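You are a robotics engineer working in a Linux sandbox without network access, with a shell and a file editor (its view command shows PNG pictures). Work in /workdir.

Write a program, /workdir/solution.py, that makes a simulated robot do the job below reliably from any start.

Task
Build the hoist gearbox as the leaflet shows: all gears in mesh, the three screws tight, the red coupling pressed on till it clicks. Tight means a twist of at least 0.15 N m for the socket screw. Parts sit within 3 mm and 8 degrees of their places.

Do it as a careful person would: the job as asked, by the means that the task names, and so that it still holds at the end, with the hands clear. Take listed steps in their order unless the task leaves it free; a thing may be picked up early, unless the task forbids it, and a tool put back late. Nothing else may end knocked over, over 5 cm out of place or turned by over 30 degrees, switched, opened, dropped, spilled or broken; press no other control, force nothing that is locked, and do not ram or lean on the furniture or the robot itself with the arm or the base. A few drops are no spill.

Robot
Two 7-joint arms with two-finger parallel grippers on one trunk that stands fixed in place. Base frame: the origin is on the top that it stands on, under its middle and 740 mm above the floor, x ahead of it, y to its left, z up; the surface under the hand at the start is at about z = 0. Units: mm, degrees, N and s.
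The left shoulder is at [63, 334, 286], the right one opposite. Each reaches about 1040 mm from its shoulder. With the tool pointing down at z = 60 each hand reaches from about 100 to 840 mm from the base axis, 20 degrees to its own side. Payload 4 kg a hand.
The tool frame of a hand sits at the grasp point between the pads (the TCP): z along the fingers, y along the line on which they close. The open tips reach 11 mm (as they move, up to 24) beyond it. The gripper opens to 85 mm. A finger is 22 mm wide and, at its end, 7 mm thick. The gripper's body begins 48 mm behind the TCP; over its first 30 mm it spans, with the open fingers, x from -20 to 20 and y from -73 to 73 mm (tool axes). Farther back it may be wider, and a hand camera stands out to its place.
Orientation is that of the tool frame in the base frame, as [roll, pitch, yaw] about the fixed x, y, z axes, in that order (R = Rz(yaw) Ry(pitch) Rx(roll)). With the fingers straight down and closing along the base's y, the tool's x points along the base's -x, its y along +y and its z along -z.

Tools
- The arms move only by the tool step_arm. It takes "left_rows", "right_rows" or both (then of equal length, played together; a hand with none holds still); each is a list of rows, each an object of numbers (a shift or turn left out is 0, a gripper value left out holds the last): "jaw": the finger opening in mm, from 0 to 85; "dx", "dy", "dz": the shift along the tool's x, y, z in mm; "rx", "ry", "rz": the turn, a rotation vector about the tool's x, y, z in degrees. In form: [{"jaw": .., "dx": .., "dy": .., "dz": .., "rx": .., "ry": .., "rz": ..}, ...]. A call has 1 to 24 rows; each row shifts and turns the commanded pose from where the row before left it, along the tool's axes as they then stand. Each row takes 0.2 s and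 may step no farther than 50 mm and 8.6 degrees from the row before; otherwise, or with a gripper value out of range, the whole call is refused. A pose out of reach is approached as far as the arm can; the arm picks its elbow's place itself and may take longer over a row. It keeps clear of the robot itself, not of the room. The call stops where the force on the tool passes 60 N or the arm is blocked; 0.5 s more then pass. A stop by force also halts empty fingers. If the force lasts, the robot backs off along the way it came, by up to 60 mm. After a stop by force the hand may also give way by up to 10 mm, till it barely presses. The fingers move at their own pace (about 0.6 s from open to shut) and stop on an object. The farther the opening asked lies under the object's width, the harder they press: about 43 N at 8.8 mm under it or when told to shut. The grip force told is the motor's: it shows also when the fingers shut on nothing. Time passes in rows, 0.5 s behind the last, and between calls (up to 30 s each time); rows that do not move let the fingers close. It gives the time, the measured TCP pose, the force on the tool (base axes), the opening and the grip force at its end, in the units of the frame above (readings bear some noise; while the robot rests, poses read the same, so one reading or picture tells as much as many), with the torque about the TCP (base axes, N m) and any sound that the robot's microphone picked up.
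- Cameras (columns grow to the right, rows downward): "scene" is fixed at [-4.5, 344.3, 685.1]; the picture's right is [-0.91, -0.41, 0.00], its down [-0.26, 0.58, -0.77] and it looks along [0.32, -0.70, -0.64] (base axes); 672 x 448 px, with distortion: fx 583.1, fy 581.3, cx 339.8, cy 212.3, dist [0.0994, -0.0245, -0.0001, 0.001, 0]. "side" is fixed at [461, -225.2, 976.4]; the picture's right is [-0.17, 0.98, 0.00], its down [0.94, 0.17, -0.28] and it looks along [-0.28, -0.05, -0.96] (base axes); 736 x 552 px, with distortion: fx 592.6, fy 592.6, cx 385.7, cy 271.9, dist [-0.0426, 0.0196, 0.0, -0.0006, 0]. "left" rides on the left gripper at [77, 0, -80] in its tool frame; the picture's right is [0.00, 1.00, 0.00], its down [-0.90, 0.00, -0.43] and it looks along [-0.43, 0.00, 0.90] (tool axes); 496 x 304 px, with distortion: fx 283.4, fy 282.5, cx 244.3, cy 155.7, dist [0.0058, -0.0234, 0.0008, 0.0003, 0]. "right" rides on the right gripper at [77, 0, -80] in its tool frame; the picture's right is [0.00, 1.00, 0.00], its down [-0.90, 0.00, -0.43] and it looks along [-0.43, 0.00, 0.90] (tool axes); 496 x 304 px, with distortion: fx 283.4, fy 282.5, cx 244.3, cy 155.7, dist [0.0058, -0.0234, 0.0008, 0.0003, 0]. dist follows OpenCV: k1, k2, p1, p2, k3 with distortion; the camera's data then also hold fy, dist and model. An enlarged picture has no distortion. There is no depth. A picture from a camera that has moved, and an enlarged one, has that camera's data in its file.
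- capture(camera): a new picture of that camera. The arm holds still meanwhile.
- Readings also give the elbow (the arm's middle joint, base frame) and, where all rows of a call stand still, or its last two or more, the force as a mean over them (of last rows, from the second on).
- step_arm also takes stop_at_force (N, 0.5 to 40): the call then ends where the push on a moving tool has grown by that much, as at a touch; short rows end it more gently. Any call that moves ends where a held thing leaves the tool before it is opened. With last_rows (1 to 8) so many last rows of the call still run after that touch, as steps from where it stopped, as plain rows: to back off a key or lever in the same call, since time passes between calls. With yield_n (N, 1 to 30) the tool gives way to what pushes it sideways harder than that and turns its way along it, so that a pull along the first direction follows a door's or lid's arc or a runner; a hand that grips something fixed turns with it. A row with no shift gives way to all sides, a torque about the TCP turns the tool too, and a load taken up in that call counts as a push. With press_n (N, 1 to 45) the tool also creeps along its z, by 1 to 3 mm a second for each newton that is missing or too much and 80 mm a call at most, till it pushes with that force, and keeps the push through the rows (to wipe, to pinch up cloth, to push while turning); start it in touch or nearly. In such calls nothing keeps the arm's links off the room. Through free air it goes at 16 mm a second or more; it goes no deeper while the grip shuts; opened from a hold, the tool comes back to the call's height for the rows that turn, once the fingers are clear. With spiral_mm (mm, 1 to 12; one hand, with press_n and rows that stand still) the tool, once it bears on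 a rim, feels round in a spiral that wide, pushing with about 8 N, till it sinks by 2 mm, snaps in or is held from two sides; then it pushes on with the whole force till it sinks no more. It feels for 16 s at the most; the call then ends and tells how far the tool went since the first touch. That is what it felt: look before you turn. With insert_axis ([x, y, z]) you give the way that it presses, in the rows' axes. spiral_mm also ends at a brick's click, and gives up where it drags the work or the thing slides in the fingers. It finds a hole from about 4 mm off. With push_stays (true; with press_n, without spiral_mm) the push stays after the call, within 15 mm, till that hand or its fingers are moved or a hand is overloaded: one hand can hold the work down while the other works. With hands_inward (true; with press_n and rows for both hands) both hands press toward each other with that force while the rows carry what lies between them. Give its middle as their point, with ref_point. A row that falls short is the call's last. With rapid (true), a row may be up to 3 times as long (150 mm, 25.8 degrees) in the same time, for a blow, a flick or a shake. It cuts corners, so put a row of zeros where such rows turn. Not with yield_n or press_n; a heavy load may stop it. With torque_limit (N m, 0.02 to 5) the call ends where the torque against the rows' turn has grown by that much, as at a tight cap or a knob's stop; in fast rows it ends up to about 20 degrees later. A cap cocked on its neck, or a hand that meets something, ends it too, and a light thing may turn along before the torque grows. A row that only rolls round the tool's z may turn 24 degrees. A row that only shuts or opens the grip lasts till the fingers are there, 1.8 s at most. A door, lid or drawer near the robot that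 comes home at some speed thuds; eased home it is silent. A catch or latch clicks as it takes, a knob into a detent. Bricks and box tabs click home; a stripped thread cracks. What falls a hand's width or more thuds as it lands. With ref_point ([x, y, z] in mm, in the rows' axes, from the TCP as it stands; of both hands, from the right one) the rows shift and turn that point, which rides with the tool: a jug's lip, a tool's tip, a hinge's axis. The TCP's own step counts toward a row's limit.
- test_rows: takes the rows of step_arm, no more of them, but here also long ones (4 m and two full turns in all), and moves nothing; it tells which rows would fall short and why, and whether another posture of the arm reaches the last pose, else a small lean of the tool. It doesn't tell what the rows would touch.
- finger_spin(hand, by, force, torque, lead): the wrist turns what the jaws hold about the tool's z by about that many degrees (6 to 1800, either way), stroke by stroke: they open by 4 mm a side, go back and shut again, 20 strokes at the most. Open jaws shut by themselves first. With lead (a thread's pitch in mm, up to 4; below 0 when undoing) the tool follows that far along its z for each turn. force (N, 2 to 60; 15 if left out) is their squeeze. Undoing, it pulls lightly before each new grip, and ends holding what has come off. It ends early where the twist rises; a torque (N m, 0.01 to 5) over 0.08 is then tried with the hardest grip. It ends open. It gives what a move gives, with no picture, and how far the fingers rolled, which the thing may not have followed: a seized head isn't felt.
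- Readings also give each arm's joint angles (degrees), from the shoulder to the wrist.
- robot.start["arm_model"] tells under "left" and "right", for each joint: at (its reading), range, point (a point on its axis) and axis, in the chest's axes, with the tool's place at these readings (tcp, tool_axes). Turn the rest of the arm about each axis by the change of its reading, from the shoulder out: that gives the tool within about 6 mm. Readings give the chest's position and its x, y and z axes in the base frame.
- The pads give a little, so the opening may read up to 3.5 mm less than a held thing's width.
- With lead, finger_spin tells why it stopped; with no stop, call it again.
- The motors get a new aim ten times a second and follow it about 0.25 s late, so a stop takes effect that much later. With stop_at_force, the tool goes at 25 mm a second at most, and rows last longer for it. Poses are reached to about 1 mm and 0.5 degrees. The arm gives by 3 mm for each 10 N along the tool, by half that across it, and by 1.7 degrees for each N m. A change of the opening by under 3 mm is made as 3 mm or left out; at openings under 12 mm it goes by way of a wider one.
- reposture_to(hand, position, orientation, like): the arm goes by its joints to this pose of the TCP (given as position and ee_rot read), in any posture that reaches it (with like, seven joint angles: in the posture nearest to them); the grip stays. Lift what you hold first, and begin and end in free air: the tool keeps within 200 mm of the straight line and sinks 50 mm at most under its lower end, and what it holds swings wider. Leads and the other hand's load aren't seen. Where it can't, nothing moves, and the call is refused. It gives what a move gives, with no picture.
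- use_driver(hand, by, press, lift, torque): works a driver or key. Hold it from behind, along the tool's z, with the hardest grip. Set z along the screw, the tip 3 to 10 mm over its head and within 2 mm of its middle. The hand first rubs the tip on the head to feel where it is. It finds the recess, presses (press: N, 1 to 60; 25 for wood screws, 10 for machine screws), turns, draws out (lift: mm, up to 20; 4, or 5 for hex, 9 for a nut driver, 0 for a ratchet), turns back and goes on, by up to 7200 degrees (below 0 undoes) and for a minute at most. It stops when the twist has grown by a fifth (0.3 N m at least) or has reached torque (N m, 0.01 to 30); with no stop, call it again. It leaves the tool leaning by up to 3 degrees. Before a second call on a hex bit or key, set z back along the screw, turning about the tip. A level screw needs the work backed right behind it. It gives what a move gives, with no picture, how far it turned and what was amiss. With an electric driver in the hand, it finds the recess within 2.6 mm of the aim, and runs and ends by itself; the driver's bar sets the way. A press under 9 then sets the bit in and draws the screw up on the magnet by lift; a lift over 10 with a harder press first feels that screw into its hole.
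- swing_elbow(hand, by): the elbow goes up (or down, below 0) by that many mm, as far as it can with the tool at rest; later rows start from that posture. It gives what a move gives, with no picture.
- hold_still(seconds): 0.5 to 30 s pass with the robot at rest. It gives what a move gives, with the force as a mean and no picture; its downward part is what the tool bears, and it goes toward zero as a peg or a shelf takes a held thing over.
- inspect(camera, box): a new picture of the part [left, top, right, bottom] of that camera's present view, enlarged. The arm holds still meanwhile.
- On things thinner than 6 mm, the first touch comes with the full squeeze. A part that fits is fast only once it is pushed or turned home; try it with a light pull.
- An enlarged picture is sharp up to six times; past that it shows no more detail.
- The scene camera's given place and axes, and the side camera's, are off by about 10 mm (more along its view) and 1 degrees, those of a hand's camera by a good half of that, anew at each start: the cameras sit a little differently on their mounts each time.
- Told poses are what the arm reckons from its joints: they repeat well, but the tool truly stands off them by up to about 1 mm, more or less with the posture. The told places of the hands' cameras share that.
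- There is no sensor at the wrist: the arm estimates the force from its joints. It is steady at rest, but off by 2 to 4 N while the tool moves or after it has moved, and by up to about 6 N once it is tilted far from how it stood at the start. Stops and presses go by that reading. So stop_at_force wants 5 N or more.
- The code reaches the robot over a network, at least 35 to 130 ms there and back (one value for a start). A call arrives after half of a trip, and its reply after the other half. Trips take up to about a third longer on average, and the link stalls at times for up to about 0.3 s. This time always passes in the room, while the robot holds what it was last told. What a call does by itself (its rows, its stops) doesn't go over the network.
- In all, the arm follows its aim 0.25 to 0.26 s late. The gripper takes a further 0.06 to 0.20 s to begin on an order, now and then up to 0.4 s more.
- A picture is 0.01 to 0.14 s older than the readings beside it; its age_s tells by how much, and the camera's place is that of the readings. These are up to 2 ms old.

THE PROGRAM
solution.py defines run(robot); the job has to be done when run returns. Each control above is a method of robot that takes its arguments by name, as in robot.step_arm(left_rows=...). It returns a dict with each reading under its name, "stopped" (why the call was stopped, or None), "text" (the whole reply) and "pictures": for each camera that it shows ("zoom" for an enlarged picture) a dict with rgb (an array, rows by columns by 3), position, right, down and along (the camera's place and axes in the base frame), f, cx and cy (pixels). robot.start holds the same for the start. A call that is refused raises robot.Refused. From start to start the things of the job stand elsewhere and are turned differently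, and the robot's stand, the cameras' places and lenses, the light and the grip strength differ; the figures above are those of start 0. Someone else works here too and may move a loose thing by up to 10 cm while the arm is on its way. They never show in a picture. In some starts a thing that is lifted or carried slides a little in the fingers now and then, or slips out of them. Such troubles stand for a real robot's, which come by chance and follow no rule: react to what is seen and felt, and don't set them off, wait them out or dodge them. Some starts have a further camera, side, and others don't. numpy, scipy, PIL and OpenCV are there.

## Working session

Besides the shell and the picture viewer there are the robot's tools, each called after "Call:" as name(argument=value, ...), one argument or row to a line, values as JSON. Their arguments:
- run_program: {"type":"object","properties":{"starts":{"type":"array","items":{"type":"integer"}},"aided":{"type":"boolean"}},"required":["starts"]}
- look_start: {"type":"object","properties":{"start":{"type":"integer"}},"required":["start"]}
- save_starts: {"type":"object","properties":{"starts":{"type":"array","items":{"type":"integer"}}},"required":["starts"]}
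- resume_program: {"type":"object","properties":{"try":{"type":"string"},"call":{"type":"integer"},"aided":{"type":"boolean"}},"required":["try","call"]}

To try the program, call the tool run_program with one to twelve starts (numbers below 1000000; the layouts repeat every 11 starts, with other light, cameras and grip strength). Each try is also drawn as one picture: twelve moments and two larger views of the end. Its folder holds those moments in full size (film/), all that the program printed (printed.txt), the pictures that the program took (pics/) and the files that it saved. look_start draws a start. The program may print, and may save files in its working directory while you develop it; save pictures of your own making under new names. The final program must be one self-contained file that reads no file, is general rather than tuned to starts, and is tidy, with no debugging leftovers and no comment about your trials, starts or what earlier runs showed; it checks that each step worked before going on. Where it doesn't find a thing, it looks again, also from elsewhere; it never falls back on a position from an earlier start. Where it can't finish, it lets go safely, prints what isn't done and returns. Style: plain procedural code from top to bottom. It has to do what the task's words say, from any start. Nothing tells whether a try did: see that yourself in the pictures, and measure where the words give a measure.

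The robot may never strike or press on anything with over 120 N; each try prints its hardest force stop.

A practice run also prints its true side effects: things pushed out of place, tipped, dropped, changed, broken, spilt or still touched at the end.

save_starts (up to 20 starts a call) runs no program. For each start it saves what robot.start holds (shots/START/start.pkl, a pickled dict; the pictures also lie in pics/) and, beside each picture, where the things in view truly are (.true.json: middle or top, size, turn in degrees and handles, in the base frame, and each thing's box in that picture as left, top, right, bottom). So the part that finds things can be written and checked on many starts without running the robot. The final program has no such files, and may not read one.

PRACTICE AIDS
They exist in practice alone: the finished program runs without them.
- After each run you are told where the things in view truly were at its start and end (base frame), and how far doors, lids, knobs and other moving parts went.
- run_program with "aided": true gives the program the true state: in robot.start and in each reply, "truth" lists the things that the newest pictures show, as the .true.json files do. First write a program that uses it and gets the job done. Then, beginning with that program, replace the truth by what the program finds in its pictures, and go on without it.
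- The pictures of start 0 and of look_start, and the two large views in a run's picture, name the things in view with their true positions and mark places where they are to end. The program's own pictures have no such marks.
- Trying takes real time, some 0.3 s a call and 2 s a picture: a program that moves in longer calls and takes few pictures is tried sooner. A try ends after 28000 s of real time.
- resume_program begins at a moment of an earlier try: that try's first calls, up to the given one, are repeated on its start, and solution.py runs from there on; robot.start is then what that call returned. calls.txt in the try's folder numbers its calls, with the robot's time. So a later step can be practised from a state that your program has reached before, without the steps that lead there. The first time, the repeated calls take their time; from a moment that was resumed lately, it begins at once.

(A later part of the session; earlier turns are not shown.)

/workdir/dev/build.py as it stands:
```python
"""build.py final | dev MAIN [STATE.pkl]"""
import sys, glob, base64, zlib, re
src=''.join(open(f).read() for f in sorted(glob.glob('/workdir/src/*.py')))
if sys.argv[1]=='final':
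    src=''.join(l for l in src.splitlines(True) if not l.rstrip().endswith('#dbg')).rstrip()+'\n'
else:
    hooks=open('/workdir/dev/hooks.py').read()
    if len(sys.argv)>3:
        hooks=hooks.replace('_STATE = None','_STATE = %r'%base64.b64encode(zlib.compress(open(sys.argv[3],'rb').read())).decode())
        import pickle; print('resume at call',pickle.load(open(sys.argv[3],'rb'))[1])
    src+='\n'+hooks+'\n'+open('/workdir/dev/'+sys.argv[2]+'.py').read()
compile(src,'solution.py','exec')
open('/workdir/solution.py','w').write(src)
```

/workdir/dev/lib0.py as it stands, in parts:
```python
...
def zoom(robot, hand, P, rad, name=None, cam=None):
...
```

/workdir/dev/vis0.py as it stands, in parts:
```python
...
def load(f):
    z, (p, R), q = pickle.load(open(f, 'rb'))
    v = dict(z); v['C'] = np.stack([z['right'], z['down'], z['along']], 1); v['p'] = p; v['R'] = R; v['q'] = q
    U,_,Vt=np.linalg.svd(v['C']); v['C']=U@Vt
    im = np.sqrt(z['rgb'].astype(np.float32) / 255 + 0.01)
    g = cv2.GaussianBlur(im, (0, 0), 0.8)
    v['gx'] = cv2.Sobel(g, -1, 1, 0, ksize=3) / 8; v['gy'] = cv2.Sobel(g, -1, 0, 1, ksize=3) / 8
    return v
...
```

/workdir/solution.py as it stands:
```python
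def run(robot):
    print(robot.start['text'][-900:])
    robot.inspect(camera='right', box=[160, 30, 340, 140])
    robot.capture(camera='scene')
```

Call:
resume_program(
  try="049_start107",
  call=568,
)

```text
start 107: the program ran to its end; ended at 997 s after 2 calls; force stops 0; side effects: gb screw0 is still touched; picture: runs/050_start107/film.png
truly, at the start (base frame, mm): bronze bush middle [347.0, -148.0, 8.0], turned -74.0 degrees; bronze bush middle [261.0, -264.0, 8.0], turned -118.0 degrees; bronze bush middle [166.0, -335.0, 8.0], turned -62.0 degrees; bronze bush middle [230.0, -303.0, 8.0], turned -108.0 degrees; planet gear middle [106.0, -127.0, 8.0], turned -97.0 degrees; planet gear middle [70.0, -235.0, 8.0], turned -65.0 degrees; planet gear middle [165.0, -266.0, 8.0], turned -57.0 degrees; sun gear shaft middle [201.0, -507.0, 38.0], turned -101.0 degrees; ring gear middle [360.0, -459.0, 9.0], turned -89.0 degrees; gearbox cover middle [384.0, -280.0, 27.0], turned -30.0 degrees; socket screw middle [395.0, -35.0, 22.0], turned -90.0 degrees; socket screw middle [395.0, -75.0, 22.0], turned -90.0 degrees; socket screw middle [395.0, -115.0, 22.0], turned -90.0 degrees; drive coupling middle [208.0, -438.0, 15.0], turned -87.0 degrees; hex key middle [455.0, -75.0, 13.0], turned -90.0 degrees; leaflet middle [588.0, -230.0, 133.0], turned -90.0 degrees
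truly, at the end (base frame, mm): bronze bush middle [255.0, -90.0, 24.0], turned -61.0 degrees; bronze bush middle [289.0, -90.0, 24.0], turned -59.0 degrees; bronze bush middle [238.0, -119.0, 24.0], turned -53.0 degrees; bronze bush middle [238.0, -60.0, 24.0], turned -6.0 degrees; planet gear middle [289.0, -90.0, 24.0], turned -87.0 degrees; planet gear middle [238.0, -119.0, 24.0], turned -111.0 degrees; planet gear middle [238.0, -60.0, 24.0], turned -63.0 degrees; sun gear shaft middle [255.0, -90.0, 54.0], turned -11.0 degrees; ring gear middle [256.0, -90.0, 25.0], turned -14.0 degrees; gearbox cover middle [244.0, -90.0, 43.0], turned -90.0 degrees; socket screw middle [299.0, -17.0, 36.0], turned -123.0 degrees; socket screw middle [395.0, -75.0, 22.0], turned -90.0 degrees; socket screw middle [395.0, -115.0, 22.0], turned -90.0 degrees; drive coupling middle [208.0, -438.0, 15.0], turned -87.0 degrees; hex key middle [455.0, -75.0, 13.0], turned -90.0 degrees; thrust washer middle [420.0, 145.0, 12.0], turned -90.0 degrees
time_s: 996.8
left_position: [347.5, 494.8, 389.7]
left_ee_rot: [179.8, 0.0, -103.1]
left_wrist_force: [-1.0, 0.0, 1.1]
left_torque: [0.02, -0.1, -0.14]
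left_opening: 85.1
left_gripper_force: 0.1
left_joint angles: [-21.0, 2.2, 9.3, 89.1, -0.2, 88.9, 133.4]
left_elbow: [73.8, 340.9, 706.1]
right_position: [303.2, -15.0, 62.8]
right_ee_rot: [179.7, 0.0, 35.8]
right_wrist_force: [-0.6, 0.6, -1.4]
right_torque: [-0.09, 0.04, 0.08]
right_opening: 12.9
right_gripper_force: 47.6
right_joint angles: [42.6, 34.2, -13.7, 114.1, 14.5, 33.4, -30.3]
right_elbow: [237.0, -175.1, 634.8]
right joints allow a turn about the tool's z of: [220.0, -260.0]
chest position: [-0.1, -0.1, 285.9]
chest axes: [[1.0, 0.0, 0.0], [0.0, 1.0, 0.0], [0.0, 0.0, 1.0]]
```

```bash
cd /workdir && cp v/final_049.py solution.py; ls runs/050_start107/pics | tail -6; python3 - <<'EOF'
import cv2,glob
f=sorted(glob.glob('/workdir/runs/050_start107/pics/*zoom.png'))[-1]; print(f)
cv2.imwrite('/workdir/v/m.png',cv2.resize(cv2.imread(f),None,fx=2,fy=2,interpolation=cv2.INTER_CUBIC))
EOF
```

```text
625_zoom.json
625_zoom.png
626_scene.json
626_scene.png
/workdir/runs/050_start107/pics/625_zoom.png
```

View /workdir/v/m.png

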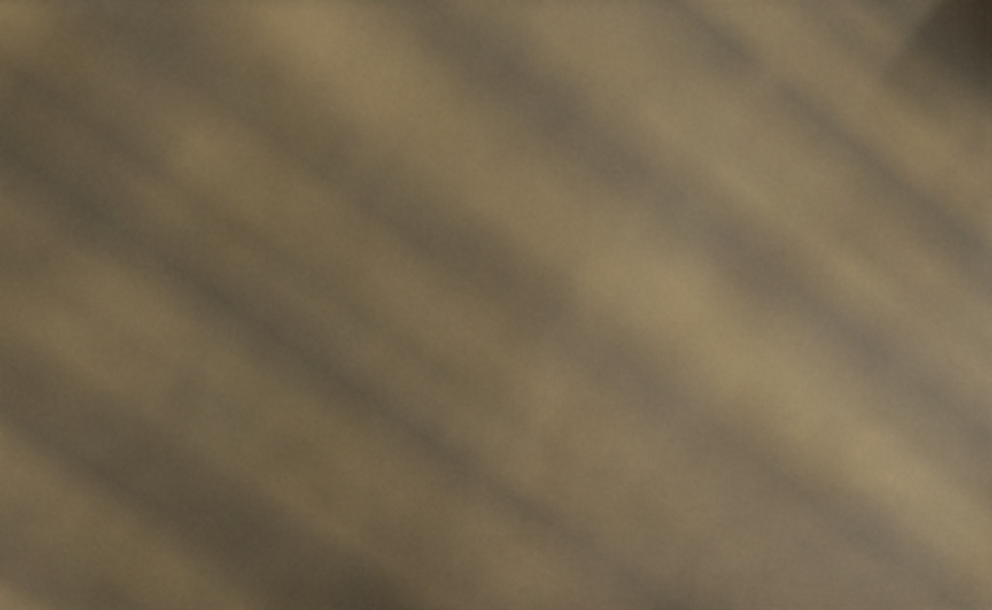

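```bash
cd /workdir && cat > solution.py <<'EOF'
def run(robot):
    robot.inspect(camera='right', box=[165, 130, 325, 228])
    robot.step_arm(right_rows=[dict(jaw=17.0)])
    robot.inspect(camera='right', box=[165, 130, 325, 228])
    robot.capture(camera='scene')
EOF
```

```text
(no output)
```

Call:
resume_program(
  try="049_start107",
  call=568,
)

```text
start 107: the program ran to its end; ended at 998 s after 4 calls; force stops 0; side effects: none; picture: runs/051_start107/film.png
truly, at the start (base frame, mm): bronze bush middle [347.0, -148.0, 8.0], turned -74.0 degrees; bronze bush middle [261.0, -264.0, 8.0], turned -118.0 degrees; bronze bush middle [166.0, -335.0, 8.0], turned -62.0 degrees; bronze bush middle [230.0, -303.0, 8.0], turned -108.0 degrees; planet gear middle [106.0, -127.0, 8.0], turned -97.0 degrees; planet gear middle [70.0, -235.0, 8.0], turned -65.0 degrees; planet gear middle [165.0, -266.0, 8.0], turned -57.0 degrees; sun gear shaft middle [201.0, -507.0, 38.0], turned -101.0 degrees; ring gear middle [360.0, -459.0, 9.0], turned -89.0 degrees; gearbox cover middle [384.0, -280.0, 27.0], turned -30.0 degrees; socket screw middle [395.0, -35.0, 22.0], turned -90.0 degrees; socket screw middle [395.0, -75.0, 22.0], turned -90.0 degrees; socket screw middle [395.0, -115.0, 22.0], turned -90.0 degrees; drive coupling middle [208.0, -438.0, 15.0], turned -87.0 degrees; hex key middle [455.0, -75.0, 13.0], turned -90.0 degrees; leaflet middle [588.0, -230.0, 133.0], turned -90.0 degrees
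truly, at the end (base frame, mm): sun gear shaft middle [255.0, -90.0, 54.0], turned -11.0 degrees; gearbox cover middle [244.0, -90.0, 43.0], turned -90.0 degrees; socket screw middle [373.0, 33.0, 5.0], turned -52.0 degrees; socket screw middle [395.0, -75.0, 22.0], turned -90.0 degrees; socket screw middle [395.0, -115.0, 22.0], turned -90.0 degrees; drive coupling middle [208.0, -438.0, 15.0], turned -87.0 degrees; hex key middle [455.0, -75.0, 13.0], turned -90.0 degrees; thrust washer middle [420.0, 145.0, 12.0], turned -90.0 degrees; grease seal middle [420.0, 215.0, 15.0], turned -90.0 degrees; wheel nut middle [260.0, 315.0, 12.0], turned -90.0 degrees; leaflet middle [588.0, -230.0, 133.0], turned -90.0 degrees; ball bearing middle [180.0, 320.0, 8.0], turned -90.0 degrees; wheel hub middle [400.0, 345.0, 34.0], turned -90.0 degrees; brake disc middle [390.0, 530.0, 10.0], turned -70.0 degrees; leaflet middle [584.0, 305.0, 133.0], turned -90.0 degrees; ball bearing middle [180.0, 395.0, 8.0], turned -90.0 degrees
```

```bash
cd /workdir && cp v/final_049.py solution.py; python3 - <<'EOF'
import cv2,glob,numpy as np
fs=sorted(glob.glob('/workdir/runs/051_start107/pics/*zoom.png'))[-2:]; print(fs)
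cv2.imwrite('/workdir/v/m.png',cv2.resize(np.hstack([cv2.imread(f) for f in fs]),None,fx=1.5,fy=1.5,interpolation=cv2.INTER_CUBIC))
EOF
```

```text
['/workdir/runs/051_start107/pics/626_zoom.png', '/workdir/runs/051_start107/pics/628_zoom.png']
```

View /workdir/v/m.png

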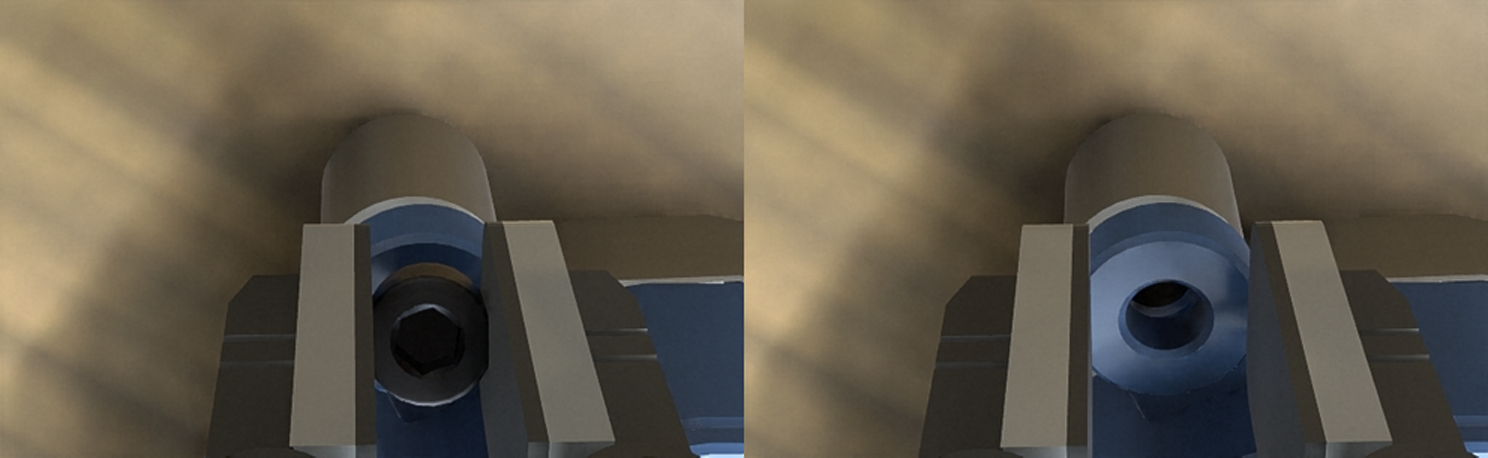

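```bash
cd /workdir && python3 dev/build.py dev t_twist runs/048_start96/state_coupling1.pkl
```

```text
resume at call 738
```

Call:
resume_program(
  try="049_start107",
  call=908,
)

```text
start 107: the program ran to its end; ended at 2125 s after 165 calls; force stops 1, the hardest at 63 N; side effects: none; picture: runs/052_start107/film.png
truly, at the start (base frame, mm): bronze bush middle [347.0, -148.0, 8.0], turned -74.0 degrees; bronze bush middle [261.0, -264.0, 8.0], turned -118.0 degrees; bronze bush middle [166.0, -335.0, 8.0], turned -62.0 degrees; bronze bush middle [230.0, -303.0, 8.0], turned -108.0 degrees; planet gear middle [106.0, -127.0, 8.0], turned -97.0 degrees; planet gear middle [70.0, -235.0, 8.0], turned -65.0 degrees; planet gear middle [165.0, -266.0, 8.0], turned -57.0 degrees; sun gear shaft middle [201.0, -507.0, 38.0], turned -101.0 degrees; ring gear middle [360.0, -459.0, 9.0], turned -89.0 degrees; gearbox cover middle [384.0, -280.0, 27.0], turned -30.0 degrees; socket screw middle [395.0, -35.0, 22.0], turned -90.0 degrees; socket screw middle [395.0, -75.0, 22.0], turned -90.0 degrees; socket screw middle [395.0, -115.0, 22.0], turned -90.0 degrees; drive coupling middle [208.0, -438.0, 15.0], turned -87.0 degrees; hex key middle [455.0, -75.0, 13.0], turned -90.0 degrees; leaflet middle [588.0, -230.0, 133.0], turned -90.0 degrees
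truly, at the end (base frame, mm): sun gear shaft middle [255.0, -90.0, 54.0], turned -9.0 degrees; gearbox cover middle [243.0, -90.0, 43.0], turned -91.0 degrees; socket screw middle [391.0, 7.0, 5.0], turned -100.0 degrees; socket screw middle [296.0, -18.0, 28.0], turned -100.0 degrees; socket screw middle [393.0, -117.0, 22.0], turned -26.0 degrees; drive coupling middle [208.0, -438.0, 15.0], turned -87.0 degrees; leaflet middle [613.0, -224.0, 133.0], turned -95.0 degrees; hex key middle [455.0, -75.0, 13.0], turned -90.0 degrees; brake disc middle [390.0, 530.0, 10.0], turned -70.0 degrees; wheel hub middle [400.0, 345.0, 34.0], turned -90.0 degrees; wheel nut middle [260.0, 315.0, 12.0], turned -90.0 degrees; leaflet middle [584.0, 305.0, 133.0], turned -90.0 degrees; ball bearing middle [180.0, 395.0, 8.0], turned -90.0 degrees
[296.6 -18.   16. ] [0.38, 0.41]
[172. -90.  16.] [0.04, 0.03]
[ 296.6 -162.    16. ] [0.05, 0.08]
```

Call:
resume_program(
  try="049_start110",
  call=887,
)

```text
start 110: the program ran to its end; ended at 2187 s after 165 calls; force stops 0; side effects: none; picture: runs/053_start110/film.png
truly, at the start (base frame, mm): bronze bush middle [171.0, -205.0, 8.0], turned -59.0 degrees; bronze bush middle [225.0, -207.0, 8.0], turned -126.0 degrees; bronze bush middle [214.0, -304.0, 8.0], turned -116.0 degrees; bronze bush middle [222.0, -260.0, 8.0], turned -102.0 degrees; planet gear middle [136.0, -145.0, 8.0], turned -75.0 degrees; planet gear middle [135.0, -263.0, 8.0], turned -94.0 degrees; planet gear middle [179.0, -367.0, 8.0], turned -65.0 degrees; sun gear shaft middle [210.0, -486.0, 38.0], turned -81.0 degrees; ring gear middle [371.0, -463.0, 9.0], turned -82.0 degrees; gearbox cover middle [384.0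, -280.0, 27.0], turned -30.0 degrees; socket screw middle [395.0, -35.0, 22.0], turned -90.0 degrees; socket screw middle [395.0, -75.0, 22.0], turned -90.0 degrees; socket screw middle [395.0, -115.0, 22.0], turned -90.0 degrees; drive coupling middle [266.0, -501.0, 15.0], turned -87.0 degrees; hex key middle [455.0, -75.0, 13.0], turned -90.0 degrees; thrust washer middle [420.0, 145.0, 12.0], turned -90.0 degrees
truly, at the end (base frame, mm): bronze bush middle [238.0, -61.0, 24.0], turned -29.0 degrees; bronze bush middle [255.0, -90.0, 24.0], turned -154.0 degrees; bronze bush middle [238.0, -120.0, 24.0], turned -75.0 degrees; bronze bush middle [289.0, -90.0, 24.0], turned -71.0 degrees; planet gear middle [289.0, -90.0, 24.0], turned -100.0 degrees; planet gear middle [238.0, -119.0, 24.0], turned -100.0 degrees; planet gear middle [238.0, -60.0, 24.0], turned 19.0 degrees; sun gear shaft middle [255.0, -90.0, 54.0], turned 5.0 degrees; ring gear middle [256.0, -90.0, 25.0], turned -1.0 degrees; gearbox cover middle [244.0, -90.0, 43.0], turned -90.0 degrees; socket screw middle [297.0, -18.0, 28.0], turned -96.0 degrees; socket screw middle [297.0, -162.0, 28.0], turned -40.0 degrees; socket screw middle [172.0, -90.0, 28.0], turned -10.0 degrees; drive coupling middle [255.0, -90.0, 90.0], turned 0.0 degrees; leaflet middle [584.0, -215.0, 133.0], turned -90.0 degrees; hex key middle [455.0, -75.0, 13.0], turned -90.0 degrees
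[296.6 -18.   16. ] [0.41, 0.45]
[172. -90.  16.] [0.39, 0.49]
[ 296.6 -162.    16. ] [0.4, 0.37]
```

Call:
resume_program(
  try="049_start106",
  call=827,
)

```text
start 106: the program ran to its end; ended at 1900 s after 164 calls; force stops 0; side effects: none; picture: runs/054_start106/film.png
truly, at the start (base frame, mm): bronze bush middle [175.0, -223.0, 8.0], turned -116.0 degrees; bronze bush middle [251.0, -205.0, 8.0], turned -97.0 degrees; bronze bush middle [247.0, -307.0, 8.0], turned -115.0 degrees; bronze bush middle [280.0, -409.0, 8.0], turned -111.0 degrees; planet gear middle [111.0, -146.0, 8.0], turned -67.0 degrees; planet gear middle [187.0, -302.0, 8.0], turned -44.0 degrees; planet gear middle [171.0, -409.0, 8.0], turned -54.0 degrees; sun gear shaft middle [81.0, -452.0, 38.0], turned -71.0 degrees; ring gear middle [402.0, -449.0, 9.0], turned -88.0 degrees; gearbox cover middle [384.0, -280.0, 27.0], turned -30.0 degrees; socket screw middle [395.0, -35.0, 22.0], turned -90.0 degrees; socket screw middle [395.0, -75.0, 22.0], turned -90.0 degrees; socket screw middle [395.0, -115.0, 22.0], turned -90.0 degrees; drive coupling middle [238.0, -455.0, 15.0], turned -119.0 degrees; leaflet middle [584.0, -215.0, 133.0], turned -90.0 degrees; hex key middle [455.0, -75.0, 13.0], turned -90.0 degrees
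truly, at the end (base frame, mm): bronze bush middle [238.0, -119.0, 24.0], turned -106.0 degrees; bronze bush middle [289.0, -90.0, 24.0], turned -86.0 degrees; bronze bush middle [238.0, -61.0, 24.0], turned -54.0 degrees; bronze bush middle [255.0, -90.0, 24.0], turned -73.0 degrees; planet gear middle [289.0, -89.0, 24.0], turned -86.0 degrees; planet gear middle [238.0, -61.0, 24.0], turned 33.0 degrees; planet gear middle [238.0, -118.0, 24.0], turned 33.0 degrees; sun gear shaft middle [255.0, -90.0, 54.0], turned 49.0 degrees; ring gear middle [254.0, -90.0, 25.0], turned -14.0 degrees; gearbox cover middle [243.0, -90.0, 43.0], turned -90.0 degrees; socket screw middle [297.0, -18.0, 28.0], turned -96.0 degrees; socket screw middle [297.0, -162.0, 28.0], turned 120.0 degrees; socket screw middle [172.0, -90.0, 28.0], turned 34.0 degrees; drive coupling middle [255.0, -89.0, 91.0], turned 1.0 degrees; leaflet middle [584.0, -215.0, 133.0], turned -90.0 degrees; hex key middle [455.0, -75.0, 13.0], turned -90.0 degrees
[296.6 -18.   16. ] [0.24, 0.36]
[172. -90.  16.] [0.49, 0.4]
[ 296.6 -162.    16. ] [0.33, 0.28]
```

```bash
cd /workdir && cp v/final_049.py solution.py; grep -h twists runs/05[2-4]_*/log.txt
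```

```text
[766 t1984] twists 0.03 [ 0.07  0.   -0.01 -0.1  -0.12 -0.12  0.27  0.41  0.34  0.27]
[791 t2006] twists 0.00 [ 0.21  0.05  0.1  -0.03 -0.07 -0.06  0.24  0.5   0.31  0.36]
[820 t2039] twists 0.02 [ 0.03  0.05 -0.01 -0.   -0.04 -0.08 -0.04 -0.06 -0.07  0.12]
[845 t2061] twists 0.01 [-0.04 -0.04  0.07 -0.07 -0.06  0.03  0.03 -0.03  0.06 -0.03]
[875 t2097] twists -0.02 [-0.01 -0.04  0.01  0.03  0.07 -0.02 -0.06  0.03 -0.01  0.09]
[900 t2120] twists 0.03 [-0.11 -0.01 -0.1  -0.01 -0.07  0.01  0.03  0.11  0.04  0.03]
[765 t2044] twists 0.07 [ 0.04 -0.07 -0.05 -0.12 -0.1   0.21  0.44  0.38  0.29  0.29]
[790 t2067] twists 0.04 [ 0.05  0.08  0.02 -0.06 -0.12  0.19  0.38  0.5   0.4   0.29]
[820 t2100] twists -0.03 [ 0.37  0.4   0.38  0.29  0.36  0.28  0.23  0.2   0.02 -0.  ]
[845 t2123] twists 0.01 [0.31 0.54 0.43 0.35 0.37 0.25 0.15 0.09 0.13 0.01]
[875 t2159] twists 0.02 [ 0.24  0.02  0.08 -0.06 -0.13 -0.01  0.12  0.38  0.42  0.33]
[900 t2182] twists 0.02 [ 0.25  0.04  0.02 -0.06 -0.19 -0.18  0.06  0.36  0.39  0.34]
[765 t1752] twists -0.04 [0.12 0.   0.08 0.19 0.19 0.12 0.14 0.05 0.2  0.28]
[790 t1776] twists -0.04 [ 0.14  0.11  0.08 -0.21 -0.09  0.15  0.37  0.34  0.34  0.32]
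[819 t1810] twists -0.05 [ 0.01 -0.25  0.11  0.37  0.58  0.41  0.35  0.18  0.27  0.29]
[844 t1834] twists -0.03 [-0.1  -0.19 -0.07  0.2   0.41  0.38  0.35  0.29  0.15  0.14]
[874 t1871] twists -0.07 [ 0.39  0.27  0.28  0.23  0.21  0.07  0.13 -0.07 -0.2  -0.25]
[899 t1895] twists -0.03 [ 0.26  0.31  0.17  0.22  0.22  0.08 -0.08 -0.11 -0.01 -0.19]
```

View /workdir/runs/052_start107/film.png

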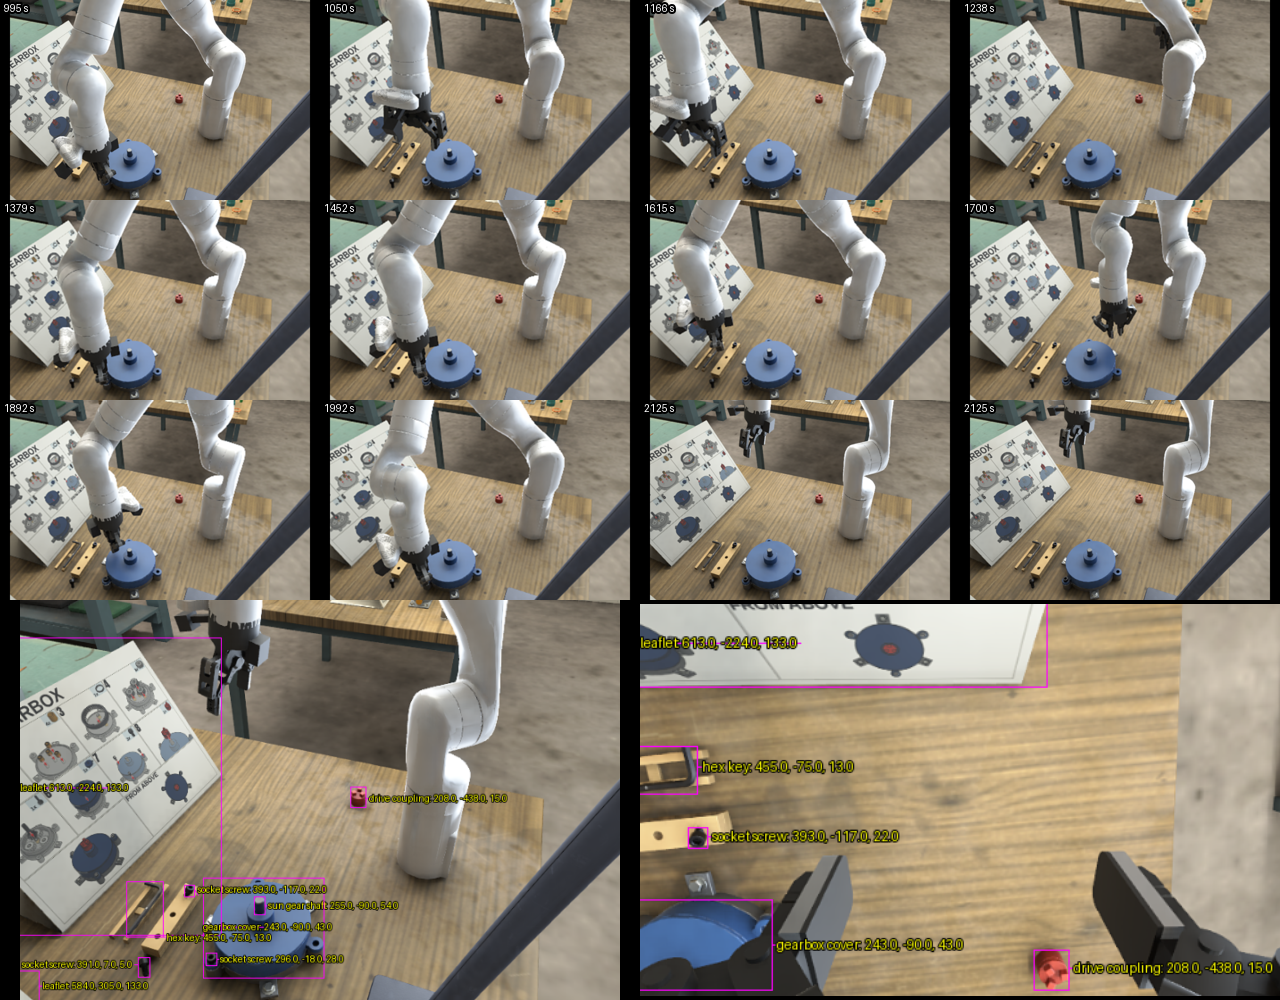

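```bash
cd /workdir && head -3 runs/052_start107/full.txt | cut -c1-300; wc -l runs/052_start107/calls.txt; diff <(head -908 runs/052_start107/calls.txt) runs/049_start107/calls.txt | head -8; ls runs/052_start107/pics | wc -l; python3 - <<'EOF'
import glob,json,os,numpy as np
for f in sorted(glob.glob('runs/052_start107/pics/*zoom.json'),key=lambda f:int(f.split('/')[-1].split('_')[0])):
    g=f.replace('052_','049_')
    if os.path.exists(g):
        a,b=json.load(open(f)),json.load(open(g))
        d=np.linalg.norm(np.array(a['position'])-b['position'])
        if d>0.3: print(os.path.basename(f),round(d,1),end='; ')
EOF
```

```text
   #739 [301.3, -11.9, 99.3] [-179.8, 0.0, 59.8] F[-0.5, -3.2, -1.8] T[0.44, -0.02, 0.13] o20.4 g0.0 j[20, 39, -48, 111, 39, 48, -30]  stops so far: 1, the hardest at 63 N
   #740 [301.3, -12.1, 87.8] [-179.9, 0.0, 59.8] F[0.3, -0.4, -0.2] T[0.03, 0.14, 0.11] o20.4 g0.0 j[21, 40, -47, 112, 40, 46, -31] {'stop_at_force': 14} stops so far: 1, the hardest at 63 N
   #741 [301.1, -12.1, 57.6] [-179.9, 0.0, 59.8] F[0.1, -1.9, -0.1] T[0.41, 0.15, 0.16] o20.4 g0.1 j[23, 43, -43, 113, 44, 42, -34] {'stop_at_force': 12} stops so far: 1, the hardest at 63 N
1073 runs/052_start107/calls.txt
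658,791c658,791
< 658 1281.4 s step_arm
< 659 1289.1 s step_arm
< 660 1296.7 s step_arm
< 661 1304.6 s step_arm
< 662 1312.6 s step_arm
< 663 1320.7 s step_arm
< 664 1328.4 s step_arm
2
```

```bash
cd /workdir && python3 dev/build.py final && cmp solution.py runs/049_start105/solution.py && echo same
```

```text
same
```

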